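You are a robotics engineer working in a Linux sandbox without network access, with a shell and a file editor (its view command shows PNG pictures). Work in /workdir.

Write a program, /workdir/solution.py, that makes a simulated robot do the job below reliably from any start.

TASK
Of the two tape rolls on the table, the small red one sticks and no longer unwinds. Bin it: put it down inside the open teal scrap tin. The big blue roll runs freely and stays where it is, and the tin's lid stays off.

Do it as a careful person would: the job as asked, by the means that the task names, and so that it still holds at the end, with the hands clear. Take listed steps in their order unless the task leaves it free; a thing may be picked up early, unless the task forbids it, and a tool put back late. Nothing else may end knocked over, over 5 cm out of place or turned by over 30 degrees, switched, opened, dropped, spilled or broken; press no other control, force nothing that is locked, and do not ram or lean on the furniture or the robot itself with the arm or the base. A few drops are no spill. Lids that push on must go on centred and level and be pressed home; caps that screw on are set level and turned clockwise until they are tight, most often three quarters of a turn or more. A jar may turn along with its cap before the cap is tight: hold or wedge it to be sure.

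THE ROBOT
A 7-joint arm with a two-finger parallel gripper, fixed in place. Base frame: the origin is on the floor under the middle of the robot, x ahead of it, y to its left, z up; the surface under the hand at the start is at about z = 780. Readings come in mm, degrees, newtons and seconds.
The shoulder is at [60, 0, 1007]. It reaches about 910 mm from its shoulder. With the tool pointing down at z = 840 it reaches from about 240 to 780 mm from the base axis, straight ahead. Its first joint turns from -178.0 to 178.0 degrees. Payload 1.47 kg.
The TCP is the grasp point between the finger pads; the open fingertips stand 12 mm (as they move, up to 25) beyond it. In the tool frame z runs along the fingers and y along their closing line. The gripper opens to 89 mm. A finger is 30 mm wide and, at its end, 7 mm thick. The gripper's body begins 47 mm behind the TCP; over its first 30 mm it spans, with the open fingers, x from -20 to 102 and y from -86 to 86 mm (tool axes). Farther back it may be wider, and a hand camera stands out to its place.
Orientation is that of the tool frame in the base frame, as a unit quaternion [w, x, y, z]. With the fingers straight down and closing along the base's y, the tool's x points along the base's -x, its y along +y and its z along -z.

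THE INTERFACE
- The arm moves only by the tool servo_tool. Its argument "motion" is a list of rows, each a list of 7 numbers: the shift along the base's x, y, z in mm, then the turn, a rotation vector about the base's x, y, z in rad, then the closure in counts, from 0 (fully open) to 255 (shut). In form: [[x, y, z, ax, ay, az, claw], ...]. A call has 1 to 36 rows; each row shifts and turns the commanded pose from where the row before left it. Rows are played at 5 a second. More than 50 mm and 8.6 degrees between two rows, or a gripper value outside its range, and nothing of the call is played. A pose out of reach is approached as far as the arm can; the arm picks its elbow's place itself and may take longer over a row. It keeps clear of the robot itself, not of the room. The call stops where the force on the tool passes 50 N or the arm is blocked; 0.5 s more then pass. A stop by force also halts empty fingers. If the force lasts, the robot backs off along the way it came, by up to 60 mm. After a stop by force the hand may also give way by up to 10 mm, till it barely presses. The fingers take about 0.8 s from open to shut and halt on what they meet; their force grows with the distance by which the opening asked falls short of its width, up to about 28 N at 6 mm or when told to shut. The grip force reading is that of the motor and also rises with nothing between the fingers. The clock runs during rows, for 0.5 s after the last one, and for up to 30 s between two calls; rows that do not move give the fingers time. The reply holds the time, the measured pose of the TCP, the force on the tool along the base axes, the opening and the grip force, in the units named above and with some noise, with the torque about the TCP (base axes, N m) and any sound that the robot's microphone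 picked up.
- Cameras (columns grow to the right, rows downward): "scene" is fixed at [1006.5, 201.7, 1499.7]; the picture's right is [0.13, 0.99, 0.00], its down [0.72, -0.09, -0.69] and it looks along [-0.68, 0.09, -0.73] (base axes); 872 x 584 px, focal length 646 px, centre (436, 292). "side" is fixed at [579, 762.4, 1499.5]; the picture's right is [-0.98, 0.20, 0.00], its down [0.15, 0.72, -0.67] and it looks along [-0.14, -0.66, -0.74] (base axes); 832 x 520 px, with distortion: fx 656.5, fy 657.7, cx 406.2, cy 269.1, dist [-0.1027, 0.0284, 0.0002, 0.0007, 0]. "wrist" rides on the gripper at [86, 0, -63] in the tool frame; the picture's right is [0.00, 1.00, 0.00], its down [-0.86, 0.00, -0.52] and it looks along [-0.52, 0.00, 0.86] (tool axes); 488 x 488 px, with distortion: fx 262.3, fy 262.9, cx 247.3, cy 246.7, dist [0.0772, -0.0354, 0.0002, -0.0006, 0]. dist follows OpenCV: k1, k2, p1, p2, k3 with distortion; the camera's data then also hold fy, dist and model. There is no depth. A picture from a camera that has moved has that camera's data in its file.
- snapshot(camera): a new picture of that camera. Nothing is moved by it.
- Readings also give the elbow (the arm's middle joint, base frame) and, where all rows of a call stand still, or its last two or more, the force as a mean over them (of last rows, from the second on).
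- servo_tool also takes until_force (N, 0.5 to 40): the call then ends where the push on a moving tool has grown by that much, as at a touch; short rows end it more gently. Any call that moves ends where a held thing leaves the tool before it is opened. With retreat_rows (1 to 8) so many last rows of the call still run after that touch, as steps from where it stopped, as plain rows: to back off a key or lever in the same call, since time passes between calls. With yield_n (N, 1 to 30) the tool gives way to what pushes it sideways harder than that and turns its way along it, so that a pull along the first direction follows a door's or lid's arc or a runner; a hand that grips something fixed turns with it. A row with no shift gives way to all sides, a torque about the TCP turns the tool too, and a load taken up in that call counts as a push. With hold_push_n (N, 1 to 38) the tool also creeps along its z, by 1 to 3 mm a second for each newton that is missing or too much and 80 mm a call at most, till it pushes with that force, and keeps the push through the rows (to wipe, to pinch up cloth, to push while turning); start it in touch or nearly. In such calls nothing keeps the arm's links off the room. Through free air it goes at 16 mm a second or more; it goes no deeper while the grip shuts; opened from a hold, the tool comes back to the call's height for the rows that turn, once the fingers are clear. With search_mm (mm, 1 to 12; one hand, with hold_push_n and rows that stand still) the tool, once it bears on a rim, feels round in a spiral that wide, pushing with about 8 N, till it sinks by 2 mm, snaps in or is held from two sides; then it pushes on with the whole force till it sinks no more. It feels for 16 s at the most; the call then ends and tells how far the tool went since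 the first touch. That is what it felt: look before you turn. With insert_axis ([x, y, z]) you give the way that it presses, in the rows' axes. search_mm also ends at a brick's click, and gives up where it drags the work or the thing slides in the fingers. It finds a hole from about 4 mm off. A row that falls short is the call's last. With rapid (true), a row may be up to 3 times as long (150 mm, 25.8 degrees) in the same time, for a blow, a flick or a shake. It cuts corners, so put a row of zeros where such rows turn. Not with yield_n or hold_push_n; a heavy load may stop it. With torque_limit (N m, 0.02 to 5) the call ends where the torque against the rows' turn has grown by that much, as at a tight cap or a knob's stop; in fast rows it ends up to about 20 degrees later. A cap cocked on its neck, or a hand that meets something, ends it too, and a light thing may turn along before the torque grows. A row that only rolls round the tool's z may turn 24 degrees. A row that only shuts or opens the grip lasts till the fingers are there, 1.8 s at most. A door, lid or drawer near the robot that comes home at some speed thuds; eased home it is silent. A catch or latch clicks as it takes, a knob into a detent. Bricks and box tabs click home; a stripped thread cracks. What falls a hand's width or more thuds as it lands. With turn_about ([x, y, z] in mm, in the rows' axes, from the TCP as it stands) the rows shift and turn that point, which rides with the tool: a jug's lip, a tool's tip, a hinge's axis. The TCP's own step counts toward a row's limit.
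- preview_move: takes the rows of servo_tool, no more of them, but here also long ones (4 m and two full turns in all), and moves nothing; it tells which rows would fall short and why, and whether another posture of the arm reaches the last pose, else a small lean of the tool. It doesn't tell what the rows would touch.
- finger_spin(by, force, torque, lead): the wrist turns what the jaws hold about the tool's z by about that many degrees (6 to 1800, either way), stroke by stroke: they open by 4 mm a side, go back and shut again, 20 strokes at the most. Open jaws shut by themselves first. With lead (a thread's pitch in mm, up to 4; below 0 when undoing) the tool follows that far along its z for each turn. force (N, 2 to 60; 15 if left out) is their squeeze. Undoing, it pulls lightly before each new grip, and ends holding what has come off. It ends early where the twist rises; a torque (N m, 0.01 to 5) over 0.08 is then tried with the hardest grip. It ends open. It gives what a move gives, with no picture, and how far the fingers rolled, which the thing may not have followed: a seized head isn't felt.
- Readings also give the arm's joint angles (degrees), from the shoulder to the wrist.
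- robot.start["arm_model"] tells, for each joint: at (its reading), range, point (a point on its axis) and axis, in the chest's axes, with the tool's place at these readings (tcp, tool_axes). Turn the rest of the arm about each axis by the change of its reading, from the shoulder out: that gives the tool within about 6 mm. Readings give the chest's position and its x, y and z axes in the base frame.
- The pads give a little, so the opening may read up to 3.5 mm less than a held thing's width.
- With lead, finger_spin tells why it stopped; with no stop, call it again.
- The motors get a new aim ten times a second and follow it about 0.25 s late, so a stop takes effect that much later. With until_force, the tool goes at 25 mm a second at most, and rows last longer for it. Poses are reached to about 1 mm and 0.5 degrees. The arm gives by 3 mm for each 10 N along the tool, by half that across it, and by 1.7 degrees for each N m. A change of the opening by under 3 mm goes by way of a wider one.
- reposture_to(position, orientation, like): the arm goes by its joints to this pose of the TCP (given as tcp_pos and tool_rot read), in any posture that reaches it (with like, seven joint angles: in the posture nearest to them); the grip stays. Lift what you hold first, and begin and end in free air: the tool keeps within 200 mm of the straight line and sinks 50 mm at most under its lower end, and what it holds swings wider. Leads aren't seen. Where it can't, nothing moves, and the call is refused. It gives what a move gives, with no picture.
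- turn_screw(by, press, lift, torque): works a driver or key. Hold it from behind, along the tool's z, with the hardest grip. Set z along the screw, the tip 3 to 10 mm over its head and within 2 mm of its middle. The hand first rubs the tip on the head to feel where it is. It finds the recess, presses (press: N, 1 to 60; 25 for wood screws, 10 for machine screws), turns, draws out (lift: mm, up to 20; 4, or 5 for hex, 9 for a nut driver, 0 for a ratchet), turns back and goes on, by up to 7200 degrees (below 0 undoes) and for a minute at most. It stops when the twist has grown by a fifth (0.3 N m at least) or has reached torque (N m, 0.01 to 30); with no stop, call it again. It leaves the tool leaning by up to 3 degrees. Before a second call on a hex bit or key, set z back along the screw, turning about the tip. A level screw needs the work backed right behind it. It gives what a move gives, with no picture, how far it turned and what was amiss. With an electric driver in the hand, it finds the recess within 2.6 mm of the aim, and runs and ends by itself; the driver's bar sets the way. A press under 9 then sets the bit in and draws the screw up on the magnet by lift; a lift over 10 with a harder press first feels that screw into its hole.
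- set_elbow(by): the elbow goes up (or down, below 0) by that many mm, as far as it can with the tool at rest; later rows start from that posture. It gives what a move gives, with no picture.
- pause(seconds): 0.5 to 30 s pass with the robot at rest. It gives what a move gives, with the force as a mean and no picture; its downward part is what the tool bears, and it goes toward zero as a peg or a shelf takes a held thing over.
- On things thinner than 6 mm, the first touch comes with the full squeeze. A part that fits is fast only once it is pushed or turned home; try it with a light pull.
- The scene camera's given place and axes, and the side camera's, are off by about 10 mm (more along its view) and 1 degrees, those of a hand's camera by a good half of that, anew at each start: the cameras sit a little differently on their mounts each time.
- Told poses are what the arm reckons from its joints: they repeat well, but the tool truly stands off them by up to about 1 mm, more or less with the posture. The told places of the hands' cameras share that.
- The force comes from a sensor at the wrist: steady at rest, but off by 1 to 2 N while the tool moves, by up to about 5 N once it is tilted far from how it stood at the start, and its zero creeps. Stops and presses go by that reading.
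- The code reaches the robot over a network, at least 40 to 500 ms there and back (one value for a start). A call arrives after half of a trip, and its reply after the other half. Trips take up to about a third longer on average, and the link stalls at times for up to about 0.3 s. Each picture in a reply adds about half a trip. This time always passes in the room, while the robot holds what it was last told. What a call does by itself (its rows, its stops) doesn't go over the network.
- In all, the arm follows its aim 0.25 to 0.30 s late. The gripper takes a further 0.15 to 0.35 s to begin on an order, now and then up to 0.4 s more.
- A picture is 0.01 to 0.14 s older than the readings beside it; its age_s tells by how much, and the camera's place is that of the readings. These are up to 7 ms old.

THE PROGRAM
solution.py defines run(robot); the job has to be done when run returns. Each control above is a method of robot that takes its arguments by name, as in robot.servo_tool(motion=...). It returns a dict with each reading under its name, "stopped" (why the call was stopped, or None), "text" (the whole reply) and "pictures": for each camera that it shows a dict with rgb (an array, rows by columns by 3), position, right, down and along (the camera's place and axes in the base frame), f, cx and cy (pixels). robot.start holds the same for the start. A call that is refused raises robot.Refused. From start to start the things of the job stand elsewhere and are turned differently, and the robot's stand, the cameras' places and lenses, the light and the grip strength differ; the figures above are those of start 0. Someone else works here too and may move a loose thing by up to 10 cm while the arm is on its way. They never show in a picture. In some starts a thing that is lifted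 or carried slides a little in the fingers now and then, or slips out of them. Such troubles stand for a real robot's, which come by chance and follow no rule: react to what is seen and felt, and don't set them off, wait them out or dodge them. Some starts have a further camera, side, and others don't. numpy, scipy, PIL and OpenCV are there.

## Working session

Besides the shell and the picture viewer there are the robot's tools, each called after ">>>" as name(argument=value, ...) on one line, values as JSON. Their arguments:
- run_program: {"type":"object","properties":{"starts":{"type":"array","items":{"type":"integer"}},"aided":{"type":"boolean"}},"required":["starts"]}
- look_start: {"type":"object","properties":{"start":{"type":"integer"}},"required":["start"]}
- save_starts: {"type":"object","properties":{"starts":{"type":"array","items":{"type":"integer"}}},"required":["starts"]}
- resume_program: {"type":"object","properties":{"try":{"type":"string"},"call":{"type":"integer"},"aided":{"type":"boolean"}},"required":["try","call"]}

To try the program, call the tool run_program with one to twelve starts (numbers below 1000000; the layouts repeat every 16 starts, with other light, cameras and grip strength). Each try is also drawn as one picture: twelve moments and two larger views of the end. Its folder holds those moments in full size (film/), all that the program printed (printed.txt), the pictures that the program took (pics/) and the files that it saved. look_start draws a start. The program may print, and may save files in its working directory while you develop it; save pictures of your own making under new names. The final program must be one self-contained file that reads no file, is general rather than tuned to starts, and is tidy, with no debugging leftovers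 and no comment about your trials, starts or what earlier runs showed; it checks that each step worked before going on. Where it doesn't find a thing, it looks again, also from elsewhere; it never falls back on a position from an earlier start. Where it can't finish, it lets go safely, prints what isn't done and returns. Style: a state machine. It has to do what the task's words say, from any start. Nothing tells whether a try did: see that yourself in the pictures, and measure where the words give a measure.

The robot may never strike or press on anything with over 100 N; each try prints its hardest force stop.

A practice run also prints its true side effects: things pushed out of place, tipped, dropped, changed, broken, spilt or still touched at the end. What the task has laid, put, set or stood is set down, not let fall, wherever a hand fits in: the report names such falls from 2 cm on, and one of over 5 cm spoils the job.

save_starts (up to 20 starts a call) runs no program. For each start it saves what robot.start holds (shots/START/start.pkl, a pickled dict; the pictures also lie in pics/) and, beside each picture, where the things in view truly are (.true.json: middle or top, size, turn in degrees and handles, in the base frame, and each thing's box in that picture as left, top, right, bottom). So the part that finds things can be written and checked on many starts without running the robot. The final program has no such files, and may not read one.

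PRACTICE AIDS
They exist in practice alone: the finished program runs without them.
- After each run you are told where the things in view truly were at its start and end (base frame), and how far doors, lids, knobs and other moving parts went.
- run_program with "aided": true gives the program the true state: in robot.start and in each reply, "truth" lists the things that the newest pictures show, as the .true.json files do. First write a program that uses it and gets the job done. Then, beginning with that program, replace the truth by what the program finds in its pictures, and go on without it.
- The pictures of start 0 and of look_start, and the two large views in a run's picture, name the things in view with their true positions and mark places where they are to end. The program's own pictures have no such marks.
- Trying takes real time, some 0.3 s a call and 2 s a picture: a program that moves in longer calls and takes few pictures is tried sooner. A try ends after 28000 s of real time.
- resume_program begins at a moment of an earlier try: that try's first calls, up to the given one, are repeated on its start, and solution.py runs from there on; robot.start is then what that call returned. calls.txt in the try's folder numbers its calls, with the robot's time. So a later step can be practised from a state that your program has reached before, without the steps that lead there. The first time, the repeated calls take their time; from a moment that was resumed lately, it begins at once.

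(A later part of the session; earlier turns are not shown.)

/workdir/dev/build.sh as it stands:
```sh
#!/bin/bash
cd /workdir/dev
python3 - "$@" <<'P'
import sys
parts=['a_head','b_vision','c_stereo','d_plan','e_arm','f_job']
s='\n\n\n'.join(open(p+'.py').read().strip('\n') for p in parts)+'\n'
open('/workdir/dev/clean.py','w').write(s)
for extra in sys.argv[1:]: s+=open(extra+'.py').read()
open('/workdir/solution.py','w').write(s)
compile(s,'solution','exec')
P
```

```bash
cd /workdir/dev; cat f_job.py; echo -------; cat z_debug.py; echo ------; cat y_slip.py; cat show.sh
```

```text
# --------------------------------------------------------------------- job

class State(Enum):
    FIND = auto()
    LOOK_AROUND = auto()
    SURVEY = auto()
    APPROACH = auto()
    PINCH = auto()
    LIFT = auto()
    CARRY = auto()
    AIM = auto()
    LOWER = auto()
    RELEASE = auto()
    VERIFY = auto()
    RECOVER = auto()
    PUT_BACK = auto()
    GIVE_UP = auto()
    DONE = auto()


VISIT_LIMITS = {State.FIND: 40, State.SURVEY: 20, State.CARRY: 20, State.AIM: 20, State.PUT_BACK: 4}
USUAL_VISIT_LIMIT = 12
SURVEY_SPINS = np.array([110.0, 55.0, 0.0, -55.0, -110.0])


def clear_of(tin, points):
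    """The points that are not on the tin."""
    offsets = points - tin.centre
    return points[(np.hypot(offsets[:, 0], offsets[:, 1]) > TIN.radius + 11) | (offsets[:, 2] > TIN.height / 2 + 11)]


class Job:
    """The state machine. Each state's method does one step, checks it and names the next state."""

    def __init__(self, robot):
        self.robot = robot
        self.arm = Arm(robot)
        self.first_pictures = robot.start["pictures"]
        self.cameras = list(self.first_pictures)
        ahead = bearing(self.arm.pose.place)
        self.lookouts = [SHOULDER * [1, 1, 0] + 620 * heading(ahead + side) + BENCH_Z * UP
                         for side in (0, 35, 70, 35, 0, -35, -70, -35, 0)]
        self.visits = Counter()
        self.troubles = []
        self.tin = None           # in the base frame
        self.roll = None          # in the base frame, while it lies on the bench
        self.held = None          # the roll in the tool frame, while it is in the fingers
        self.guess = None         # the place to survey next
        self.choice = None        # the kind of pinch
        self.grasp = None         # where the roll was taken
        self.placing = None       # where the fingers open in the tin
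        self.entry = None         # the pose straight above that
        self.released = False     # whether the roll was let go on purpose since it was last taken
        self.misses = []          # places that a survey has ruled out
        self.doubted = []         # places of the tin that have been sent back for a new survey
        self.failed_choices = []
        self.surveyed = []        # the views of the last two surveys
        self.clouds = {}          # obstacles near the tin and near the roll

    def run(self):
        state = State.FIND
        while state is not State.DONE:
            self.visits[state] += 1
            if self.visits[state] > VISIT_LIMITS.get(state, USUAL_VISIT_LIMIT):
                self.troubles.append(f"the step {state.name} came up too often")
                state = State.GIVE_UP
            state = self.step(state)

    def step(self, state):
        try:
            return getattr(self, state.name.lower())()
        except self.robot.Refused as refusal:
            self.troubles.append(f"the robot refused a call ({refusal})")
            return {State.GIVE_UP: State.DONE, State.RECOVER: State.GIVE_UP}.get(state, State.RECOVER)

    def after_trouble(self, trouble, state):
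        """Note a trouble and go on in the given state, unless that trouble keeps coming back."""
        self.troubles.append(trouble)
        return state if self.troubles.count(trouble) < 4 else State.GIVE_UP

    # What is known of the bench.

    def wanted(self):
        return (TIN, [UP]) if self.tin is None else (ROLL, ROLL_AXES)

    def clutter(self):
        """Points on everything but the tin and the red roll."""
        points = np.vstack([np.zeros((0, 3)), *self.clouds.values()])
        return points if self.tin is None else clear_of(self.tin, points)

    def obstacles(self):
        if self.tin is None:
            return self.clutter()
        return np.vstack([self.clutter(), cylinder_points(TIN, self.tin, 72, (-0.5, 0, 0.5, 1))])

    def measure(self, views, shape, axes):
        """The thing near the guess whose edges fit the views, if any. It also calibrates the hand camera."""
        for _, guess in find(views, shape, axes)[:3]:
            if np.linalg.norm(guess.centre - self.guess.centre) > 130:
                continue
            if shape is TIN:
                thing, shares, mount = fit(views, TIN, guess, 2.0, 1.0, calibrate=True)
                fits = np.median(shares) > 0.7
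            else:
                free = fit(views, ROLL, leaning_roll(views, guess.centre), 20.0, 30.0)
                thing, shares, mount = fit(views, ROLL, guess, 2.0, 10.0, calibrate=True)
                if free[1].mean() > shares.mean() + 0.03:
                    thing, shares, mount = fit(views, ROLL, free[0], 5.0, 10.0, calibrate=True)
                fits = np.sort(shares)[-2] > 0.7
            if fits:
                self.arm.mount.adopt(mount)
                return Thing(thing.centre, UP) if abs(thing.axis[2]) > np.cos(np.radians(2.5)) else thing
        return None

    def measure_held(self, picture):
        """Update where the roll sits in the fingers; false if it isn't seen there."""
        view = self.arm.hand_view(picture)
        pivot = (fingertip_z(self.arm.width) - 5) * UP
        best_share, best = 0.0, None
        for tip, sag, slide in product((0, 12, -12, 28, -28), (0, 9, -9), (0, 6)):
            rotation = turn([0, 1, 0], tip) @ turn([1, 0, 0], sag)
            guess = Thing(pivot + rotation @ (self.held.centre - pivot) + slide * UP, rotation @ self.held.axis)
            roll, shares, _ = fit([view], ROLL, in_base(guess, self.arm.pose), 20.0, 20.0, reaches=WIDE_REACHES)
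            if shares[0] > best_share + 0.02:
                best_share, best = shares[0], roll
            if best_share > 0.93:
                break
        if best_share > 0.5:
            self.held = in_tool(best, self.arm.pose)
        return best_share > 0.5

    def measure_tin(self, view):
        """Update the tin's place from one view; false if it isn't where it was."""
        tin, shares, _ = fit([view], TIN, self.tin, 0.3, 0.3, reaches=WIDE_REACHES)
        self.tin = Thing(tin.centre, UP) if shares[0] > 0.5 else None
        return self.tin is not None

    # Moves that several states share.

    def rise(self):
        """Take the hand up into free air."""
        hand = Hand(self.arm.width, self.held)
        if hand.lowest(self.arm.pose) > LEVELS[-2]:
            return True
        for level in LEVELS[::-1]:
            gap, corners = way_up(hand, self.arm.pose, level, self.obstacles())
            if gap > -20:
                return self.thread(corners) or (not self.arm.stopped and hand.lowest(self.arm.pose) > LEVELS[1])
        return False

    def go_look(self, pose):
        """Go to a lookout; false if something was in the way."""
        return self.rise() and (self.arm.fly(pose) or not self.arm.stopped)

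    def thread(self, corners):
        return all(self.arm.creep(corner, 10.0) for corner in corners)

    def route(self, hand, goals, beyond, levels, least_gap=MIN_GAP):
        """The corners up and down of a clear way through the goals, if the arm can follow it and go beyond."""
        obstacles = self.obstacles()
        gap, up, down = plan_route(hand, self.arm.pose, goals[0], obstacles, levels)
        down = down + goals[1:]
        clear = min(gap, hand.path_gap(through(goals), obstacles)) >= least_gap
        return (up, down) if clear and self.arm.can_follow([*up, *down, beyond]) else None

    def travel(self, up, down):
        return self.thread(up) and self.arm.fly(down[0]) and self.thread(down[1:])

    def set_down(self):
        """Lay the roll where it was taken, and let go once it touches."""
        hover = shifted(self.grasp.pose, self.grasp.retreat)
        _, up, down = plan_route(Hand(self.arm.width, self.held), self.arm.pose, hover, self.obstacles(), LEVELS)
        self.travel(up, down)
        self.arm.creep(Pose(self.arm.pose.place * [1, 1, 0] + BENCH_Z * UP, self.arm.pose.axes), 2.5)
        self.arm.open_to(self.grasp.opening)
        self.held = None
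        self.arm.creep(shifted(self.arm.pose, self.grasp.retreat))

    # The states.

    def find(self):
        """Pick the likeliest place of what is wanted next: first the tin, then the roll."""
        shape, axes = self.wanted()
        pictures = self.first_pictures or {camera: self.arm.picture(camera) for camera in self.cameras}
        self.first_pictures = None
        views = [self.arm.hand_view(picture, self.held) if camera == "wrist" else View(picture)
                 for camera, picture in pictures.items()]
        best_weight, self.guess = 0.03, None
        for weight, thing in find(views, shape, axes):
            weight *= 0.2 ** sum(missed is shape and np.linalg.norm(place - thing.centre) < 45
                                 for missed, place in self.misses)
            if weight > best_weight:
                best_weight, self.guess = weight, thing
        return State.LOOK_AROUND if self.guess is None else State.SURVEY

    def look_around(self):
        """Show the hand camera another part of the bench; that also uncovers what the arm hid."""
        if not self.lookouts:
            self.troubles.append(f"the {'tin' if self.tin is None else 'roll'} was not found")
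            return State.GIVE_UP
        return State.FIND if self.go_look(lookout(self.lookouts.pop(0), 0.0, 1100.0)) else State.RECOVER

    def survey(self):
        """View the guessed place from five sides; measure the thing there and map what stands near it."""
        shape, axes = self.wanted()
        views = []
        for spin in SURVEY_SPINS * (1 if self.arm.spin > 0 else -1):
            if not self.go_look(lookout(self.guess.centre, spin)):
                return State.RECOVER
            views.append(self.arm.hand_view(self.arm.picture(), self.held))
        thing = self.measure(views, shape, axes)
        if thing is None:
            self.misses.append((shape, self.guess.centre))
            return State.FIND
        if shape is TIN:
            self.tin = thing
        else:
            self.roll = thing
        self.surveyed = self.surveyed[-len(views):] + views
        self.clouds[shape] = clear_of(self.tin, map_obstacles(views, self.surveyed))
        if shape is TIN and self.held is None:
            return State.FIND if self.grasp is None else State.VERIFY
        self.arm.straighten()
        return State.APPROACH if shape is ROLL else State.CARRY

    def approach(self):
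        """Choose a pinch that clears everything, and bring the fingers just over the roll."""
        for maker, settings in sorted(plan_grasps(self.roll, self.obstacles()), key=self.failed_choices.count):
            grasp = maker(self.roll, *settings)
            route = self.route(Hand(grasp.opening), [shifted(grasp.pose, grasp.retreat)], grasp.pose, LEVELS[::-1])
            if route:
                break
        else:
            return self.after_trouble("the hand found no free way to the roll", State.RECOVER)
        self.choice = (maker, settings)
        self.arm.open_to(grasp.opening)
        if self.travel(*route):
            return State.PINCH
        self.failed_choices.append(self.choice)
        return State.RECOVER

    def pinch(self):
        """Measure the roll from close by, go down round its wall and shut the fingers."""
        views = self.surveyed[-len(SURVEY_SPINS):] + [self.arm.hand_view(self.arm.picture())]
        roll, shares, mount = fit(views, ROLL, self.roll, 2.0, 3.0, calibrate=True)
        if shares[-1] < 0.45:
            self.failed_choices.append(self.choice)
            return State.RECOVER
        self.arm.mount.adopt(mount)
        maker, settings = self.choice
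        self.grasp = maker(roll, *settings)
        hover = shifted(self.grasp.pose, self.grasp.retreat)
        if self.arm.creep(hover) and self.arm.creep(self.grasp.pose, 2.5):
            self.arm.shut()
            if self.arm.grips():
                self.held, self.released = in_tool(roll, self.arm.pose), False
                return State.LIFT
            self.arm.open_to(self.grasp.opening)
        self.failed_choices.append(self.choice)
        self.arm.creep(hover)
        return State.RECOVER

    def lift(self):
        """Lift the roll a little and see how it sits in the fingers."""
        lifted = self.arm.creep(shifted(self.arm.pose, self.grasp.retreat))
        if not self.arm.grips():
            return State.RECOVER
        return State.CARRY if lifted and self.measure_held(self.arm.picture()) else State.PUT_BACK

    def carry(self):
        """Choose how the roll goes deepest into the tin, and bring it over the rim.

        Where there is room it stays level till it is over the tin: a roll that falls aslant runs away.
        """
        hand = Hand(self.arm.width, self.held)
        for placing, entry in plan_placings(self.held, self.arm.width, self.tin, self.clutter(), self.arm.spin):
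            route = None
            if np.linalg.norm(entry.place - self.arm.pose.place) > 60:
                route = self.route(hand, [levelled(entry, self.held), entry], placing, LEVELS, 10.0)
            route = route or self.route(hand, [entry], placing, LEVELS)
            if route:
                break
        else:
            return self.after_trouble("the hand found no free way into the tin", State.PUT_BACK)
        self.placing, self.entry = placing, entry
        return State.AIM if self.travel(*route) and self.arm.grips() else State.RECOVER

    def aim(self):
        """Measure the roll and the tin once more, and correct for what has shifted."""
        held, tin, picture = self.held, self.tin, self.arm.picture()
        if not self.measure_held(picture):
            return State.PUT_BACK
        if not self.measure_tin(self.arm.hand_view(picture, self.held)):
            if all(np.linalg.norm(place - tin.centre) > 5 for place in self.doubted):
                self.doubted.append(tin.centre)
                return State.FIND
            self.tin = tin        # a new survey has found it here again; the roll only hides it
        slid = (np.linalg.norm(self.held.centre - held.centre)
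                + 0.5 * ROLL.radius * np.linalg.norm(np.cross(self.held.axis, held.axis)))
        moved = (self.tin.centre - tin.centre) * [1, 1, 0]
        if slid > 2.5 or np.linalg.norm(moved) > 6:
            return State.CARRY
        self.placing, self.entry = shifted(self.placing, moved), shifted(self.entry, moved)
        return State.LOWER if self.arm.creep(self.entry) else State.RECOVER

    def lower(self):
        """Take the roll down into the tin; a touch well above the planned depth sends it back up."""
        self.arm.creep(self.placing, 3.0)
        if not self.arm.grips():
            return State.RECOVER
        if self.arm.pose.place[2] - self.placing.place[2] > 8:
            return State.AIM if self.arm.creep(self.entry) and self.arm.grips() else State.RECOVER
        if self.arm.stopped:
            self.arm.creep(shifted(self.arm.pose, 2 * UP))
        return State.RELEASE

    def release(self):
        """Open no wider than the rim allows, draw the fingers straight up, and see that they are empty."""
        self.arm.open_to(self.arm.width + RELEASE_WIDENING)
        self.arm.creep(shifted(self.arm.pose, 5 * UP), 2.5)
        self.arm.open_to(max(PINCH_OPENING, self.arm.width + 4))
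        self.arm.creep(self.entry)
        view = self.arm.hand_view(self.arm.picture())
        if match_colour(view, ROLL, in_base(self.held, self.arm.pose), 12.0)[0] > 0.5:
            self.arm.shut()
            if self.arm.grips():
                return State.AIM
        self.held, self.released = None, True
        return State.VERIFY

    def verify(self):
        """With the hand open and clear, look into the tin."""
        if not self.rise():
            return State.RECOVER
        self.arm.open_to(FULL_OPENING)
        self.go_look(lookout(self.tin.centre, 0.0))
        view = self.arm.hand_view(self.arm.picture())
        if self.measure_tin(view) and red_area_inside(view, self.tin) > 700:
            print("Done: the red roll lies in the tin." if self.released
                  else "The red roll lies in the tin, but it slipped in before it was set down.")
            return State.DONE
        return State.FIND

    def recover(self):
        """After a touch, a slip or a surprise: go up, and take stock."""
        if self.held is not None and self.arm.grips():
            self.rise()
            return State.FIND if self.tin is None else State.CARRY
        self.held = None
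        if self.rise():
            self.arm.open_to(FULL_OPENING)
        return State.FIND if self.tin is None or self.grasp is None else State.VERIFY

    def put_back(self):
        """The roll can't go into the tin as it is held: lay it down, to take it another way."""
        self.failed_choices.append(self.choice)
        self.arm.shut()
        if self.arm.grips():
            self.set_down()
        return State.RECOVER

    def give_up(self):
        """Say what isn't done, let go safely and clear the hand."""
        print(f"Not done: the red roll is not seen in the tin; {'; '.join(dict.fromkeys(self.troubles))}.")
        if self.held is not None and self.arm.grips():
            self.set_down()
        self.held = None
        self.rise()
        return State.DONE


def run(robot):
    Job(robot).run()
-------


# ---- development only
import pickle as _pk, time as _time, traceback as _tb
np.set_printoptions(precision=1, suppress=True, linewidth=220)
_L = []; _H = []
def _log(*a):
    _L.append(' '.join(str(x) for x in a))
class _Spy:
    def __init__(s, r):
        s.r = r; s.start = r.start; s.Refused = r.Refused; s.n = 0; s.truth = {}; s.shots = []; s.last = r.start
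    def __getattr__(s, name):
        f = getattr(s.r, name)
        def g(**k):
            q = f(**k); s.n += 1
            for t in q.get('truth', []) or []: s.truth[t['name']] = t
            if name == 'snapshot':
                tr = [(t['name'][:5], t['centre'], t['tilt']) for t in q.get('truth', []) if t['name'] in ('insulating tape', 'scrap tin')]
                _log('  #%d snap' % s.n, k['camera'], tr)
                if k['camera'] == 'wrist':
                    s.shots.append((s.n, s.state, q['pictures']['wrist'], {a: s.last[a] for a in ('tcp_pos', 'tool_rot', 'grip_width')}, q.get('truth')))
            elif name == 'preview_move':
                _log('  #%d preview' % s.n, q['text'][:200])
            else:
                s.last = q
                _log('  #%d %s' % (s.n, name[:5]), len(k.get('motion', [])), 'G' if 'until_force' in k else '-', 't', q['time'], q['tcp_pos'], 'F', q['contact_force'], 'w', q['grip_width'], q['grasp_force'],
                     'j', np.round(q['joint angles']).astype(int), q['stopped'] or '', [l for l in q['text'].split('\n') if 'sound' in l or 'hear' in l] or '')
            return q
        return g
_fit = fit
def fit(views, shape, guess, *a, **k):
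    r = _fit(views, shape, guess, *a, **k)
    if len(views) == 1 and shape is ROLL: _H.append(round(r[1][0] * 100)); return r
    _log('   fit', shape.colour, r[0].centre, 'd', r[0].centre - guess.centre, 'ax', np.round(r[0].axis * 100).astype(int), 'sh', np.round(r[1] * 100).astype(int), (r[2].offset * [1, 1, 1, 57, 57, 57]) if k.get('calibrate') else '')
    return r
_mc = match_colour
def match_colour(v, sh, t, slack):
    r = _mc(v, sh, t, slack)
    if slack == 12.0: _log('   hang', r)
    return r
_area = red_area_inside
def red_area_inside(v, t):
    a = _area(v, t); _log('   red area', round(a)); return a
class _Job(Job):
    def step(s, state):
        s.robot.state = state.name; t0 = _time.process_time()
        _log(state.name); s.trace.append(state.name[:4].lower())
        nxt = Job.step(s, state)
        if state is State.FIND and s.guess: _log('   guess', s.guess.centre)
        if state is State.APPROACH and s.choice: _log('   choice', s.choice[0].__name__, s.choice[1])
        if state is State.CARRY and s.placing:
            b = in_base(s.held, s.placing); sw, sp = lean_and_spin(s.placing)
            m = 'lean %.0f spin %.0f' % (np.degrees(np.linalg.norm(sw)), sp), 'roll', b.centre - s.tin.centre + [0, 0, 26.5], 'slope %.0f low %.1f' % (np.degrees(np.arccos(abs(b.axis[2]))), b.centre[2] - rest_height(ROLL, b.axis) - 784)
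            _log('   placing', *m); s.note = (s.choice[1], *m)
        if s.held is not None and state in (State.PINCH, State.LIFT, State.AIM): _log('   held', s.held.centre, np.round(s.held.axis * 100), 'base', in_base(s.held, s.arm.pose).centre, _H[:12]); _H.clear()
        _log('   cpu %.1f' % (_time.process_time() - t0))
        return nxt
def run(robot):
    spy = _Spy(robot); job = _Job(spy); job.trace = []; job.note = ()
    if 'SETUP' in globals(): SETUP(job)
    try:
        job.run()
    except Exception:
        _log(_tb.format_exc()); print(_tb.format_exc()[-600:])
    print(' '.join(job.trace), *job.note)
    open('log.txt', 'w').write('\n'.join(_L) + '\n')
    _pk.dump(dict(shots=spy.shots, clouds={k.colour: v for k, v in job.clouds.items()}, mount=job.arm.mount.offset), open('shots.pkl', 'wb'))
------

_KEYS=[389.7,421.0,388.2,268.9,313.0,289.4,180.3,380.7,151.2,(359.7,61.9),(359.7,245.2),377.9,461.5,423.4,181.1,458.8]
def _layout(robot):
    p=robot.start['tcp_pos']
    return int(np.argmin([abs(p[0]-k) if np.isscalar(k) else abs(p[0]-k[0])+abs(p[1]-k[1]) for k in _KEYS]))
def SETUP(job):
    kind=PLAN[_layout(job.robot)]; travel=job.travel; left=list(kind[1:])
    def slip_travel(up, down):
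        if job.held is None or not left: return travel(up, down)
        t=left.pop(0); a=job.arm; job.thread(up); way=between(up[-1],down[0],step=4.0)
        a.fly(way[int(t*(len(way)-1))]); a.open_to(30); a.shut(); _log('   FORCED SLIP', t); return False
    if kind[0]=='slip': job.travel=slip_travel
    if kind[0]=='tin':
        lift=job.lift
        def moved_lift():
            if left: job.tin=Thing(job.tin.centre+left.pop(0),UP); _log('   BELIEF MOVED')
            return lift()
        job.lift=moved_lift
PLAN={4:('slip',.6,.5),5:('slip',.45,.9),13:('slip',.7),6:('tin',np.array([-60,-40,0.])),1:('tin',np.array([-10,-22,0.])),8:('slip',.5)}
#!/bin/bash
# show.sh run sed-range
sed -n "${2:-/^APPROACH/,\$p}" /workdir/runs/$1/log.txt | grep -v cpu | awk '/^[A-Z]/{st=$1} st!="SURVEY" && st!="FIND" || /fit/ || /stopped/' | sed 's/ j \[[^]]*\]//; s/the force on the tool changed by as much as was asked.*/TOUCH/; s/snap wrist//' | cut -c1-200
```

```bash
cd /workdir/dev; ./build.sh z_debug
```

```text
(no output)
```

>>> run_program(starts=[13,12,7,9,8,3,1,0], aided=true)

```text
start 13: the program ran to its end; ended at 188 s after 85 calls; force stops 0; side effects: none; picture: runs/018_start13/film.png
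truly, at the start (base frame, mm): insulating tape middle [489.0, -496.0, 789.0], turned 67.0 degrees; scrap tin middle [603.0, -281.0, 820.0], turned 90.0 degrees
truly, at the end (base frame, mm): insulating tape middle [596.0, -291.0, 793.0], turned 147.0 degrees; scrap tin middle [602.0, -281.0, 820.0], turned 90.0 degrees; masking tape middle [296.0, -439.0, 792.0], turned -135.0 degrees; lid middle [707.0, -42.0, 802.0], turned -135.0 degrees; pusher back button middle [446.0, -559.0, 832.0], slid to -0.0 (shut 0.0, open 5.0); stack press button middle [407.0, -597.0, 832.0], slid to -0.0 (shut 0.0, open 5.0)
truly, parts that move: pusher back button slides from 0 (shut) to 5 (open) mm: -0 at the start, -0 to -0 on the way, -0 at the end; stack press button slides from 0 (shut) to 5 (open) mm: -0 at the start, -0 to -0 on the way, -0 at the end; cell call button slides from 0 (shut) to 5 (open) mm: -0 at the start, -0 to -0 on the way, -0 at the end; clamp switch turns from -45 (shut) to 45 (open) degrees: -45 at the start, -45 to -45 on the way, -45 at the end; middle cupboard right door turns from 0 (shut) to 110 (open) degrees: 0 at the start, 0 to 0 on the way, 0 at the end; stack pusher slides from 90 (shut) to -500 (open) mm: 0 at the start, 0 to 0 on the way, 0 at the end
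Done: the red roll lies in the tin.
find surv find surv appr pinc lift carr reco veri find surv appr pinc lift carr aim lowe rele veri (315, 43, 1, False) lean 19 spin -90 roll [-7.9 -3.3 20.4] slope 33 low 4.5

start 12: the program ran to its end; ended at 133 s after 54 calls; force stops 0; side effects: none; picture: runs/018_start12/film.png
truly, at the start (base frame, mm): insulating tape middle [568.0, 378.0, 789.0], turned 168.0 degrees; scrap tin middle [458.0, 494.0, 820.0], turned -144.0 degrees; masking tape middle [649.0, 86.0, 792.0], turned -45.0 degrees
truly, at the end (base frame, mm): insulating tape middle [459.0, 484.0, 793.0], turned -167.0 degrees; scrap tin middle [458.0, 494.0, 820.0], turned -144.0 degrees; lid middle [255.0, 495.0, 802.0], turned -45.0 degrees
truly, parts that move: pusher back button slides from 0 (shut) to 5 (open) mm: -0 at the start, -0 to -0 on the way, -0 at the end; stack press button slides from 0 (shut) to 5 (open) mm: -0 at the start, -0 to -0 on the way, -0 at the end; cell call button slides from 0 (shut) to 5 (open) mm: -0 at the start, -0 to -0 on the way, -0 at the end; stack pusher slides from 90 (shut) to -500 (open) mm: 0 at the start, 0 to 0 on the way, 0 at the end; clamp switch turns from -45 (shut) to 45 (open) degrees: -45 at the start, -45 to -45 on the way, -45 at the end; hold-down clamp slides from 0 (shut) to 10 (open) mm: -0 at the start, -0 to -0 on the way, -0 at the end
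Done: the red roll lies in the tin.
find surv find surv appr pinc lift carr aim lowe rele veri (45, 35, -1, False) lean 19 spin -14 roll [ 6.  -6.  14.2] slope 22 low 2.4

start 7: the program ran to its end; ended at 112 s after 53 calls; force stops 0; side effects: none; picture: runs/018_start7/film.png
truly, at the start (base frame, mm): insulating tape middle [727.0, 368.0, 789.0], turned 119.0 degrees; scrap tin middle [615.0, 184.0, 820.0], turned -5.0 degrees
truly, at the end (base frame, mm): insulating tape middle [604.0, 182.0, 793.0], turned 88.0 degrees; scrap tin middle [615.0, 184.0, 820.0], turned -5.0 degrees; lid middle [396.0, 495.0, 802.0], turned -45.0 degrees; masking tape middle [842.0, 35.0, 792.0], turned -45.0 degrees
truly, parts that move: pusher back button slides from 0 (shut) to 5 (open) mm: -0 at the start, -0 to -0 on the way, -0 at the end; stack press button slides from 0 (shut) to 5 (open) mm: -0 at the start, -0 to -0 on the way, -0 at the end; cell call button slides from 0 (shut) to 5 (open) mm: -0 at the start, -0 to -0 on the way, -0 at the end; stack pusher slides from 90 (shut) to -500 (open) mm: 0 at the start, 0 to 0 on the way, 0 at the end; clamp switch turns from -45 (shut) to 45 (open) degrees: -45 at the start, -45 to -45 on the way, -45 at the end; middle cupboard right door turns from 0 (shut) to 110 (open) degrees: 0 at the start, 0 to 0 on the way, 0 at the end
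Done: the red roll lies in the tin.
find surv find surv appr pinc lift carr aim lowe rele veri (30, 43, -1, True) lean 23 spin 16 roll [-3.3 -7.9 22. ] slope 26 low 8.8

start 9: the program ran to its end; ended at 114 s after 52 calls; force stops 0; side effects: none; picture: runs/018_start9/film.png
truly, at the start (base frame, mm): insulating tape middle [693.0, 526.0, 789.0], turned 179.0 degrees; scrap tin middle [626.0, 400.0, 820.0], turned 31.0 degrees
truly, at the end (base frame, mm): insulating tape middle [620.0, 398.0, 793.0], turned 146.0 degrees; scrap tin middle [626.0, 400.0, 820.0], turned 31.0 degrees; lid middle [396.0, 566.0, 802.0], turned -45.0 degrees; masking tape middle [797.0, 217.0, 792.0], turned -45.0 degrees; pusher back button middle [912.0, 304.0, 832.0], slid to -0.0 (shut 0.0, open 5.0)
truly, parts that move: pusher back button slides from 0 (shut) to 5 (open) mm: -0 at the start, -0 to -0 on the way, -0 at the end; stack pusher slides from 90 (shut) to -500 (open) mm: 0 at the start, 0 to 0 on the way, 0 at the end; hold-down clamp slides from 0 (shut) to 10 (open) mm: -0 at the start, -0 to -0 on the way, -0 at the end; stack press button slides from 0 (shut) to 5 (open) mm: -0 at the start, -0 to -0 on the way, -0 at the end; cell call button slides from 0 (shut) to 5 (open) mm: -0 at the start, -0 to -0 on the way, -0 at the end
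Done: the red roll lies in the tin.
find surv find surv appr pinc lift carr aim lowe rele veri (30, 35, -1, False) lean 23 spin 31 roll [-3.3 -7.9 19.5] slope 22 low 8.3

start 8: the program ran to its end; ended at 142 s after 72 calls; force stops 0; side effects: none; picture: runs/018_start8/film.png
truly, at the start (base frame, mm): insulating tape middle [294.0, 692.0, 789.0], turned -5.0 degrees; scrap tin middle [342.0, 817.0, 820.0], turned 56.0 degrees
truly, at the end (base frame, mm): insulating tape middle [344.0, 818.0, 793.0], turned 32.0 degrees; scrap tin middle [342.0, 817.0, 820.0], turned 56.0 degrees; masking tape middle [492.0, 720.0, 792.0], turned 0.0 degrees; pusher back button middle [480.0, 910.0, 832.0], slid to -0.0 (shut 0.0, open 5.0); stack press button middle [535.0, 910.0, 832.0], slid to -0.0 (shut 0.0, open 5.0); cell call button middle [590.0, 910.0, 832.0], slid to -0.0 (shut 0.0, open 5.0); lid middle [-70.0, 730.0, 802.0], turned 0.0 degrees
truly, parts that move: pusher back button slides from 0 (shut) to 5 (open) mm: -0 at the start, -0 to -0 on the way, -0 at the end; stack press button slides from 0 (shut) to 5 (open) mm: -0 at the start, -0 to -0 on the way, -0 at the end; cell call button slides from 0 (shut) to 5 (open) mm: -0 at the start, -0 to -0 on the way, -0 at the end; middle cupboard right door turns from 0 (shut) to 110 (open) degrees: 0 at the start, 0 to 0 on the way, 0 at the end; clamp switch turns from -45 (shut) to 45 (open) degrees: -45 at the start, -45 to -45 on the way, -45 at the end
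Done: the red roll lies in the tin.
find surv find surv appr pinc lift carr aim find surv carr aim lowe rele veri (15, 35, -1, True) lean 43 spin 16 roll [ 8.5  0.  32.8] slope 12 low 26.9

start 3: the program ran to its end; ended at 108 s after 54 calls; force stops 0; side effects: none; picture: runs/018_start3/film.png
truly, at the start (base frame, mm): insulating tape middle [626.0, 317.0, 791.0], turned -65.0 degrees; scrap tin middle [393.0, 226.0, 820.0], turned 48.0 degrees; lid middle [184.0, 566.0, 802.0], turned -45.0 degrees
truly, at the end (base frame, mm): insulating tape middle [382.0, 221.0, 793.0], turned -63.0 degrees; scrap tin middle [393.0, 227.0, 820.0], turned 48.0 degrees; masking tape middle [629.0, 106.0, 792.0], turned -45.0 degrees; pusher back button middle [700.0, 304.0, 832.0], slid to -0.0 (shut 0.0, open 5.0); stack press button middle [739.0, 265.0, 832.0], slid to -0.0 (shut 0.0, open 5.0)
truly, parts that move: pusher back button slides from 0 (shut) to 5 (open) mm: -0 at the start, -0 to -0 on the way, -0 at the end; stack press button slides from 0 (shut) to 5 (open) mm: -0 at the start, -0 to -0 on the way, -0 at the end; cell call button slides from 0 (shut) to 5 (open) mm: -0 at the start, -0 to -0 on the way, -0 at the end; clamp switch turns from -45 (shut) to 45 (open) degrees: -45 at the start, -45 to -45 on the way, -45 at the end; middle cupboard right door turns from 0 (shut) to 110 (open) degrees: 0 at the start, 0 to 0 on the way, 0 at the end
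Done: the red roll lies in the tin.
find surv find surv appr pinc lift carr aim carr aim lowe rele veri (30, 50, -1, True) lean 23 spin 1 roll [ 0.  -8.5 19.6] slope 33 low 4.7

start 1: the program ran to its end; ended at 146 s after 74 calls; force stops 0; side effects: none; picture: runs/018_start1/film.png
truly, at the start (base frame, mm): insulating tape middle [722.0, 339.0, 789.0], turned -160.0 degrees; scrap tin middle [695.0, 503.0, 820.0], turned -52.0 degrees
truly, at the end (base frame, mm): insulating tape middle [688.0, 498.0, 793.0], turned -168.0 degrees; scrap tin middle [695.0, 503.0, 820.0], turned -52.0 degrees; lid middle [396.0, 566.0, 802.0], turned -45.0 degrees; pusher back button middle [912.0, 304.0, 832.0], slid to -0.0 (shut 0.0, open 5.0); stack press button middle [951.0, 266.0, 832.0], slid to -0.0 (shut 0.0, open 5.0)
truly, parts that move: pusher back button slides from 0 (shut) to 5 (open) mm: -0 at the start, -0 to -0 on the way, -0 at the end; stack press button slides from 0 (shut) to 5 (open) mm: -0 at the start, -0 to -0 on the way, -0 at the end; cell call button slides from 0 (shut) to 5 (open) mm: -0 at the start, -0 to -0 on the way, -0 at the end; clamp switch turns from -45 (shut) to 45 (open) degrees: -45 at the start, -45 to -45 on the way, -45 at the end; middle cupboard right door turns from 0 (shut) to 110 (open) degrees: 0 at the start, 0 to 0 on the way, 0 at the end; stack pusher slides from 90 (shut) to -500 (open) mm: 0 at the start, 0 to 0 on the way, 0 at the end
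Done: the red roll lies in the tin.
find surv find surv appr pinc reco find surv appr pinc lift carr aim lowe rele veri (30, 35, -1, False) lean 27 spin 16 roll [ 0.  -8.5 19.8] slope 20 low 11.7

start 0: the program ran to its end; ended at 172 s after 82 calls; force stops 0; side effects: none; picture: runs/018_start0/film.png
truly, at the start (base frame, mm): insulating tape middle [664.0, 233.0, 789.0], turned -130.0 degrees; scrap tin middle [511.0, 398.0, 820.0], turned 98.0 degrees; lid middle [396.0, 566.0, 802.0], turned -45.0 degrees
truly, at the end (base frame, mm): insulating tape middle [503.0, 398.0, 793.0], turned -109.0 degrees; scrap tin middle [511.0, 398.0, 820.0], turned 98.0 degrees; lid middle [396.0, 566.0, 802.0], turned -45.0 degrees
truly, parts that move: pusher back button slides from 0 (shut) to 5 (open) mm: -0 at the start, -0 to -0 on the way, -0 at the end; stack press button slides from 0 (shut) to 5 (open) mm: -0 at the start, -0 to -0 on the way, -0 at the end; cell call button slides from 0 (shut) to 5 (open) mm: -0 at the start, -0 to -0 on the way, -0 at the end; clamp switch turns from -45 (shut) to 45 (open) degrees: -45 at the start, -45 to -45 on the way, -45 at the end; middle cupboard right door turns from 0 (shut) to 110 (open) degrees: 0 at the start, 0 to 0 on the way, 0 at the end
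Done: the red roll lies in the tin.
find surv find surv appr pinc lift carr reco veri find surv appr pinc lift carr aim lowe rele veri (15, 35, 1, False) lean 19 spin 14 roll [-6.   6.  16.1] slope 26 low 1.9
```

```bash
cd /workdir/dev; for r in 018_start13 018_start0; do echo == $r; ./show.sh $r | cut -c1-170; done
```

```text
== 018_start13
APPROACH
  #25 preview every row is in reach
  #26 servo 5 - t 48.8 [453.8, -453.0, 1026.6] F [0.1, 0.2, 0.0] w 32.0 0.1  
  #27 servo 1 G t 49.7 [453.9, -453.3, 1027.8] F [0.1, -0.2, -0.1] w 32.0 0.0  
  #28 servo 11 - t 52.6 [454.5, -437.0, 1017.9] F [0.4, -0.2, 0.8] w 32.0 0.1  
  #29 servo 19 G t 60.6 [456.6, -436.8, 835.8] F [0.4, -0.3, 0.2] w 32.0 0.1  
  #30 servo 5 G t 63.3 [489.4, -474.1, 836.5] F [-0.1, -0.1, 0.2] w 32.0 0.0  
   choice wall_pinch (345, 35, -1, False)
PINCH
  #31  [('insul', [489.0, -496.0, 789.0], 0), ('scrap', [603.0, -281.0, 820.0], 0)]
   fit red [ 488.8 -496.6  789.3] d [-0.3  0.4  0.8] ax [  1   0 100] sh [ 99  96  84  94  98 100] [ 3.5  3.8  1.   0.2  0.1 -0.2]
  #32 servo 1 G t 64.6 [490.0, -474.3, 837.5] F [0.1, -0.3, 0.1] w 32.0 0.1  
  #33 servo 9 G t 67.1 [488.9, -473.5, 815.8] F [0.3, -0.2, 0.0] w 32.0 0.1  
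  #34 servo 6 - t 69.4 [488.9, -473.4, 816.3] F [1.2, -0.3, 2.0] w 17.2 21.8  
   held [-10.6  22.3  25.6] [ 58.   0. -82.] base [ 488.8 -496.6  789.3] []
LIFT
  #35 servo 5 G t 71.1 [488.2, -473.1, 836.9] F [0.4, -0.7, 0.1] w 16.4 22.1  
  #36  [('insul', [487.0, -495.0, 809.0], 3), ('scrap', [603.0, -281.0, 820.0], 0)]
   held [-12.2  21.9  25.5] [ 60.   4. -80.] base [ 486.7 -495.4  809. ] [100]
CARRY
  #37 preview every row is in reach
  #38 servo 14 G t 78.2 [477.4, -460.9, 924.8] F [0.4, -0.2, 0.4] w 0.0 17.7 stopped in row 11: the held thing left the tool; the commanded pose is now the measured one 
   placing lean 19 spin 1 roll [-6.  -6.  16.2] slope 23 low 4.4
RECOVER
  #39 servo 10 G t 82.9 [477.7, -460.8, 1018.8] F [0.2, -0.5, 0.1] w 0.0 17.8  
  #40 servo 5 - t 85.6 [477.6, -460.8, 1018.4] F [0.2, -0.5, 0.2] w 88.8 0.0  
VERIFY
  #41 servo 5 - t 87.3 [477.6, -460.8, 1018.4] F [0.3, -0.4, 0.4] w 88.8 0.1  
  #42 servo 11 - t 90.3 [473.9, -215.2, 1024.9] F [0.4, -0.3, 0.1] w 88.8 0.1  
  #43  [('insul', [502.0, -470.0, 789.0], 0), ('scrap', [603.0, -281.0, 820.0], 0)]
   fit teal [ 601.8 -281.5  819. ] d [-0.8  0.2  0. ] ax [  0   0 100] sh [95] 
   red area 0
   fit red [ 501.4 -470.4  789.6] d [ 0.4 -0.5 -0.8] ax [  1  -1 100] sh [98 97 86 97 99] 
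   fit red [ 501.5 -470.5  789.5] d [0.1 0.1 0.4] ax [  1  -1 100] sh [98 97 86 97 99] [ 3.7  3.7  1.1  0.2  0.1 -0.2]
APPROACH
  #59 preview every row is in reach
  #60 servo 5 - t 121.3 [472.2, -435.8, 1027.0] F [0.0, 0.0, 0.1] w 32.0 0.0  
  #61 servo 8 - t 123.6 [464.2, -462.9, 1018.1] F [0.3, 0.0, 0.1] w 32.0 0.0  
  #62 servo 19 G t 131.5 [464.3, -463.4, 838.7] F [0.0, -0.1, 0.1] w 32.0 0.0  
  #63 servo 3 G t 133.2 [481.2, -482.0, 836.7] F [0.2, 0.0, 0.2] w 32.0 0.1  
   choice wall_pinch (315, 43, 1, False)
PINCH
  #64  [('insul', [502.0, -470.0, 789.0], 0), ('scrap', [603.0, -281.0, 820.0], 0)]
   fit red [ 501.4 -470.4  789.7] d [-0.1  0.1  0.2] ax [  0  -1 100] sh [ 98  97  86  97  99 100] [ 3.1  4.2  0.7  0.2  0.2 -0.2]
  #65 servo 1 G t 134.6 [480.7, -481.5, 836.3] F [0.1, 0.1, 0.0] w 32.0 0.1  
  #66 servo 9 G t 137.1 [481.0, -482.2, 816.1] F [0.1, -0.1, 0.1] w 32.0 0.0  
  #67 servo 6 - t 139.4 [480.9, -482.2, 816.3] F [0.0, -0.1, 1.0] w 16.4 22.6  
   held [-13.6 -22.6  23.9] [ 68.  -0. -73.] base [ 501.4 -470.4  789.7] []
LIFT
  #68 servo 5 G t 141.1 [480.6, -481.9, 836.5] F [-0.3, 0.0, -0.2] w 16.4 21.6  
  #69  [('insul', [501.0, -470.0, 810.0], 0), ('scrap', [603.0, -281.0, 820.0], 0)]
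   held [-13.1 -21.6  23.3] [ 68.  -4. -73.] base [ 500.3 -470.8  810.7] [100]
CARRY
  #70 preview every row is in reach
  #71 servo 9 G t 148.4 [417.1, -418.3, 837.2] F [0.1, -0.2, -0.2] w 16.4 21.9  
  #72 servo 10 G t 153.1 [416.0, -419.0, 935.5] F [0.1, -0.3, -0.4] w 16.4 22.0  
  #73 servo 22 - t 158.2 [611.6, -286.3, 954.5] F [-0.3, -0.7, -0.4] w 16.4 21.6  
  #74 servo 4 G t 160.1 [610.6, -285.9, 924.3] F [0.0, -0.9, -0.5] w 16.4 22.3  
   placing lean 19 spin -90 roll [-7.9 -3.3 20.4] slope 33 low 4.5
AIM
  #75  [('insul', [593.0, -284.0, 893.0], 32), ('scrap', [603.0, -281.0, 820.0], 0)]
   fit teal [ 602.1 -281.9  819. ] d [ 0.2 -0.4  0. ] ax [  0   0 100] sh [96] 
   held [-12.7 -22.7  23.7] [ 69.  -2. -73.] base [ 593.2 -284.   893.8] [100]
LOWER
  #76 servo 28 G t 166.8 [610.6, -285.7, 842.8] F [-0.1, -0.6, -0.6] w 16.4 21.2  
RELEASE
  #77 servo 5 - t 168.9 [610.6, -285.6, 843.0] F [-0.1, -0.6, -0.2] w 24.0 0.1  
  #78 servo 3 G t 170.2 [610.3, -286.0, 848.0] F [-0.2, -0.4, -0.3] w 24.0 0.0  
  #79 servo 5 - t 172.1 [610.5, -285.8, 848.1] F [-0.2, -0.6, -0.2] w 32.0 0.1  
  #80 servo 16 G t 176.0 [610.5, -285.7, 925.4] F [-0.3, -0.7, -0.3] w 32.0 0.0  
  #81  [('insul', [596.0, -291.0, 793.0], 0), ('scrap', [602.0, -281.0, 820.0], 0)]
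   hang (0.16368287310390098, array([  7, -26]))
VERIFY
  #82 servo 10 G t 181.0 [610.6, -285.7, 1021.9] F [-0.3, -0.5, -0.3] w 32.0 0.1  
  #83 servo 5 - t 183.5 [610.6, -285.7, 1021.6] F [-0.1, -0.5, -0.5] w 88.8 0.0  
  #84 servo 18 - t 187.8 [474.2, -216.5, 1025.2] F [0.4, -0.5, 0.1] w 88.8 0.0  
  #85  [('insul', [596.0, -291.0, 793.0], 0), ('scrap', [602.0, -281.0, 820.0], 0)]
   fit teal [ 601.6 -281.   819. ] d [-0.4  0.9  0. ] ax [  0   0 100] sh [92] 
   red area 4028
== 018_start0
APPROACH
  #25 preview every row is in reach
  #26 servo 5 - t 45.4 [621.1, 213.1, 1026.7] F [0.2, 0.1, 0.1] w 32.5 0.0  
  #27 servo 7 - t 47.5 [665.1, 210.4, 1019.2] F [0.9, 2.1, -2.2] w 32.5 0.1  
  #28 servo 19 G t 55.6 [665.2, 210.2, 834.9] F [1.0, 2.2, -2.3] w 32.5 0.1  
   choice wall_pinch (15, 35, 1, False)
PINCH
  #29  [('insul', [664.0, 233.0, 789.0], 0), ('scrap', [511.0, 398.0, 820.0], 0)]
   fit red [664.9 233.6 788.4] d [-0.5 -0.3  0.6] ax [  1  -1 100] sh [ 99  92  83  96  97 100] [-6.  -2.3 -9.5  0.1  0.2  0.4]
  #30 servo 1 G t 56.9 [665.4, 210.3, 836.5] F [1.0, 1.9, -2.3] w 32.5 0.1  
  #31 servo 9 G t 59.4 [665.6, 209.9, 814.4] F [1.1, 2.2, -2.5] w 32.5 0.0  
  #32 servo 6 - t 61.9 [665.7, 210.4, 815.5] F [1.2, 1.3, 0.1] w 18.3 28.3  
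   held [-11.3 -22.4  25.4] [ 58.  -0. -82.] base [664.9 233.6 788.4] []
LIFT
  #33 servo 5 G t 63.7 [665.3, 210.5, 835.7] F [1.0, 2.1, -2.8] w 18.3 27.8  
  #34  [('insul', [665.0, 233.0, 809.0], 0), ('scrap', [511.0, 398.0, 820.0], 0)]
   held [-10.3 -22.1  26.3] [ 62.  -1. -78.] base [665.7 233.8 808.4] [91, 91, 91, 91, 90, 90, 90, 91, 90, 90, 90, 90]
CARRY
  #35 preview every row is in reach
  #36 servo 8 G t 69.3 [665.4, 210.3, 879.7] F [1.0, 2.4, -2.2] w 0.0 20.5 stopped in row 6: the held thing left the tool; the commanded pose is now the measured one 
   placing lean 15 spin -1 roll [-7.9  3.3 16. ] slope 30 low 0.3
RECOVER
  #37 servo 14 G t 75.6 [665.4, 210.3, 1018.7] F [0.9, 2.1, -2.7] w 0.0 20.5  
  #38 servo 5 - t 78.6 [665.1, 210.0, 1017.9] F [0.9, 2.1, -2.3] w 88.7 0.1  
VERIFY
  #39 servo 5 - t 80.3 [665.1, 210.0, 1017.9] F [1.1, 2.0, -2.3] w 88.7 0.1  
  #40 servo 13 - t 83.6 [403.9, 304.4, 1025.1] F [0.7, 2.3, -1.6] w 88.7 0.0  
  #41  [('insul', [666.0, 201.0, 789.0], 0), ('scrap', [511.0, 398.0, 820.0], 0)]
   fit teal [511.6 399.3 817.9] d [-0.4 -0.4  0. ] ax [  0   0 100] sh [95] 
   red area 0
   fit red [667.3 201.3 787.7] d [ 0.8  0.2 -0.5] ax [  0  -1 100] sh [99 92 85 97 98] 
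   fit red [667.  201.2 788.1] d [ 1.   0.2 -1. ] ax [  0  -1 100] sh [99 92 85 97 98] [-6.  -2.1 -9.9  0.1  0.2  0.4]
APPROACH
  #56 preview every row is in reach
  #57 servo 5 - t 111.3 [631.3, 183.1, 1027.0] F [0.2, -0.1, 0.5] w 32.5 0.1  
  #58 servo 7 - t 113.5 [667.1, 179.4, 1018.8] F [1.2, 2.2, -1.9] w 32.5 0.0  
  #59 servo 19 G t 121.4 [667.2, 177.2, 836.4] F [0.9, 2.1, -2.1] w 32.5 0.1  
   choice wall_pinch (15, 35, 1, False)
PINCH
  #60  [('insul', [666.0, 201.0, 789.0], 0), ('scrap', [511.0, 398.0, 820.0], 0)]
   fit red [666.7 201.2 788.4] d [-0.3 -0.   0.4] ax [  1  -1 100] sh [ 99  93  84  96  98 100] [-6.  -2.  -9.5  0.1  0.2  0.4]
  #61 servo 1 G t 122.7 [667.0, 177.6, 835.7] F [1.0, 1.6, -2.0] w 32.5 0.1  
  #62 servo 9 G t 125.4 [667.4, 178.4, 814.5] F [1.0, 1.9, -2.2] w 32.5 0.1  
  #63 servo 6 - t 127.7 [667.6, 178.4, 815.7] F [2.0, 1.8, 0.3] w 18.0 27.8  
   held [-11.5 -21.9  25.5] [ 58.  -0. -82.] base [666.7 201.2 788.4] []
LIFT
  #64 servo 5 G t 129.5 [667.2, 178.0, 836.8] F [1.0, 1.8, -2.4] w 16.8 27.6  
  #65  [('insul', [665.0, 201.0, 809.0], 3), ('scrap', [511.0, 398.0, 820.0], 0)]
   held [-11.8 -22.4  26.2] [ 63.  -8. -78.] base [666.2 201.3 808.8] [94]
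CARRY
  #66 preview every row is in reach
  #67 servo 11 G t 136.8 [666.6, 178.4, 940.0] F [1.1, 1.7, -2.6] w 16.8 27.7  
  #68 servo 12 - t 139.9 [509.9, 379.9, 935.3] F [1.2, 2.0, -2.6] w 16.8 27.7  
  #69 servo 2 G t 141.4 [508.9, 379.2, 915.8] F [0.8, 2.0, -2.2] w 16.8 27.7  
  #70 servo 11 G t 144.3 [516.4, 392.2, 923.9] F [0.5, 0.9, -1.5] w 16.8 27.5  
   placing lean 19 spin 14 roll [-6.   6.  16.1] slope 26 low 1.9
AIM
  #71  [('insul', [505.0, 405.0, 893.0], 24), ('scrap', [511.0, 398.0, 820.0], 0)]
   fit teal [511.7 399.1 817.9] d [ 0.1 -0.2 -0. ] ax [  0   0 100] sh [87] 
  #72 servo 1 G t 146.1 [516.5, 390.7, 921.0] F [0.6, 0.9, -1.6] w 16.8 27.8  
   held [-11.  -22.   26.3] [ 62.  -6. -78.] base [506.6 404.7 889.3] [93, 93, 93, 93, 93, 93, 93, 93, 93, 93, 93, 93]
LOWER
  #73 servo 28 G t 152.4 [517.1, 390.6, 840.6] F [0.6, 1.2, -1.6] w 16.5 28.1  
RELEASE
  #74 servo 5 - t 154.5 [517.1, 390.5, 840.4] F [0.5, 1.0, -1.0] w 23.5 0.0  
  #75 servo 3 G t 155.8 [517.1, 390.3, 845.6] F [0.6, 1.1, -1.0] w 23.5 0.0  
  #76 servo 5 - t 158.0 [517.1, 390.4, 845.6] F [0.6, 1.0, -1.2] w 32.5 0.1  
  #77 servo 16 G t 161.9 [517.0, 390.2, 921.7] F [0.6, 1.0, -1.4] w 32.5 0.0  
  #78  [('insul', [503.0, 398.0, 793.0], 0), ('scrap', [511.0, 398.0, 820.0], 0)]
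   hang (0.2240081922996041, array([-9, 18]))
VERIFY
  #79 servo 10 G t 166.9 [516.8, 390.8, 1022.8] F [0.4, 1.0, -1.3] w 32.5 0.0  
  #80 servo 5 - t 169.6 [516.9, 390.7, 1022.2] F [0.3, 0.7, -1.4] w 88.7 0.2  
  #81 servo 7 - t 171.7 [402.7, 302.7, 1024.6] F [0.9, 1.9, -1.8] w 88.7 0.1  
  #82  [('insul', [503.0, 398.0, 793.0], 0), ('scrap', [511.0, 398.0, 820.0], 0)]
   fit teal [511.6 399.2 817.9] d [-0.1  0.1 -0. ] ax [  0   0 100] sh [94] 
   red area 3419
```

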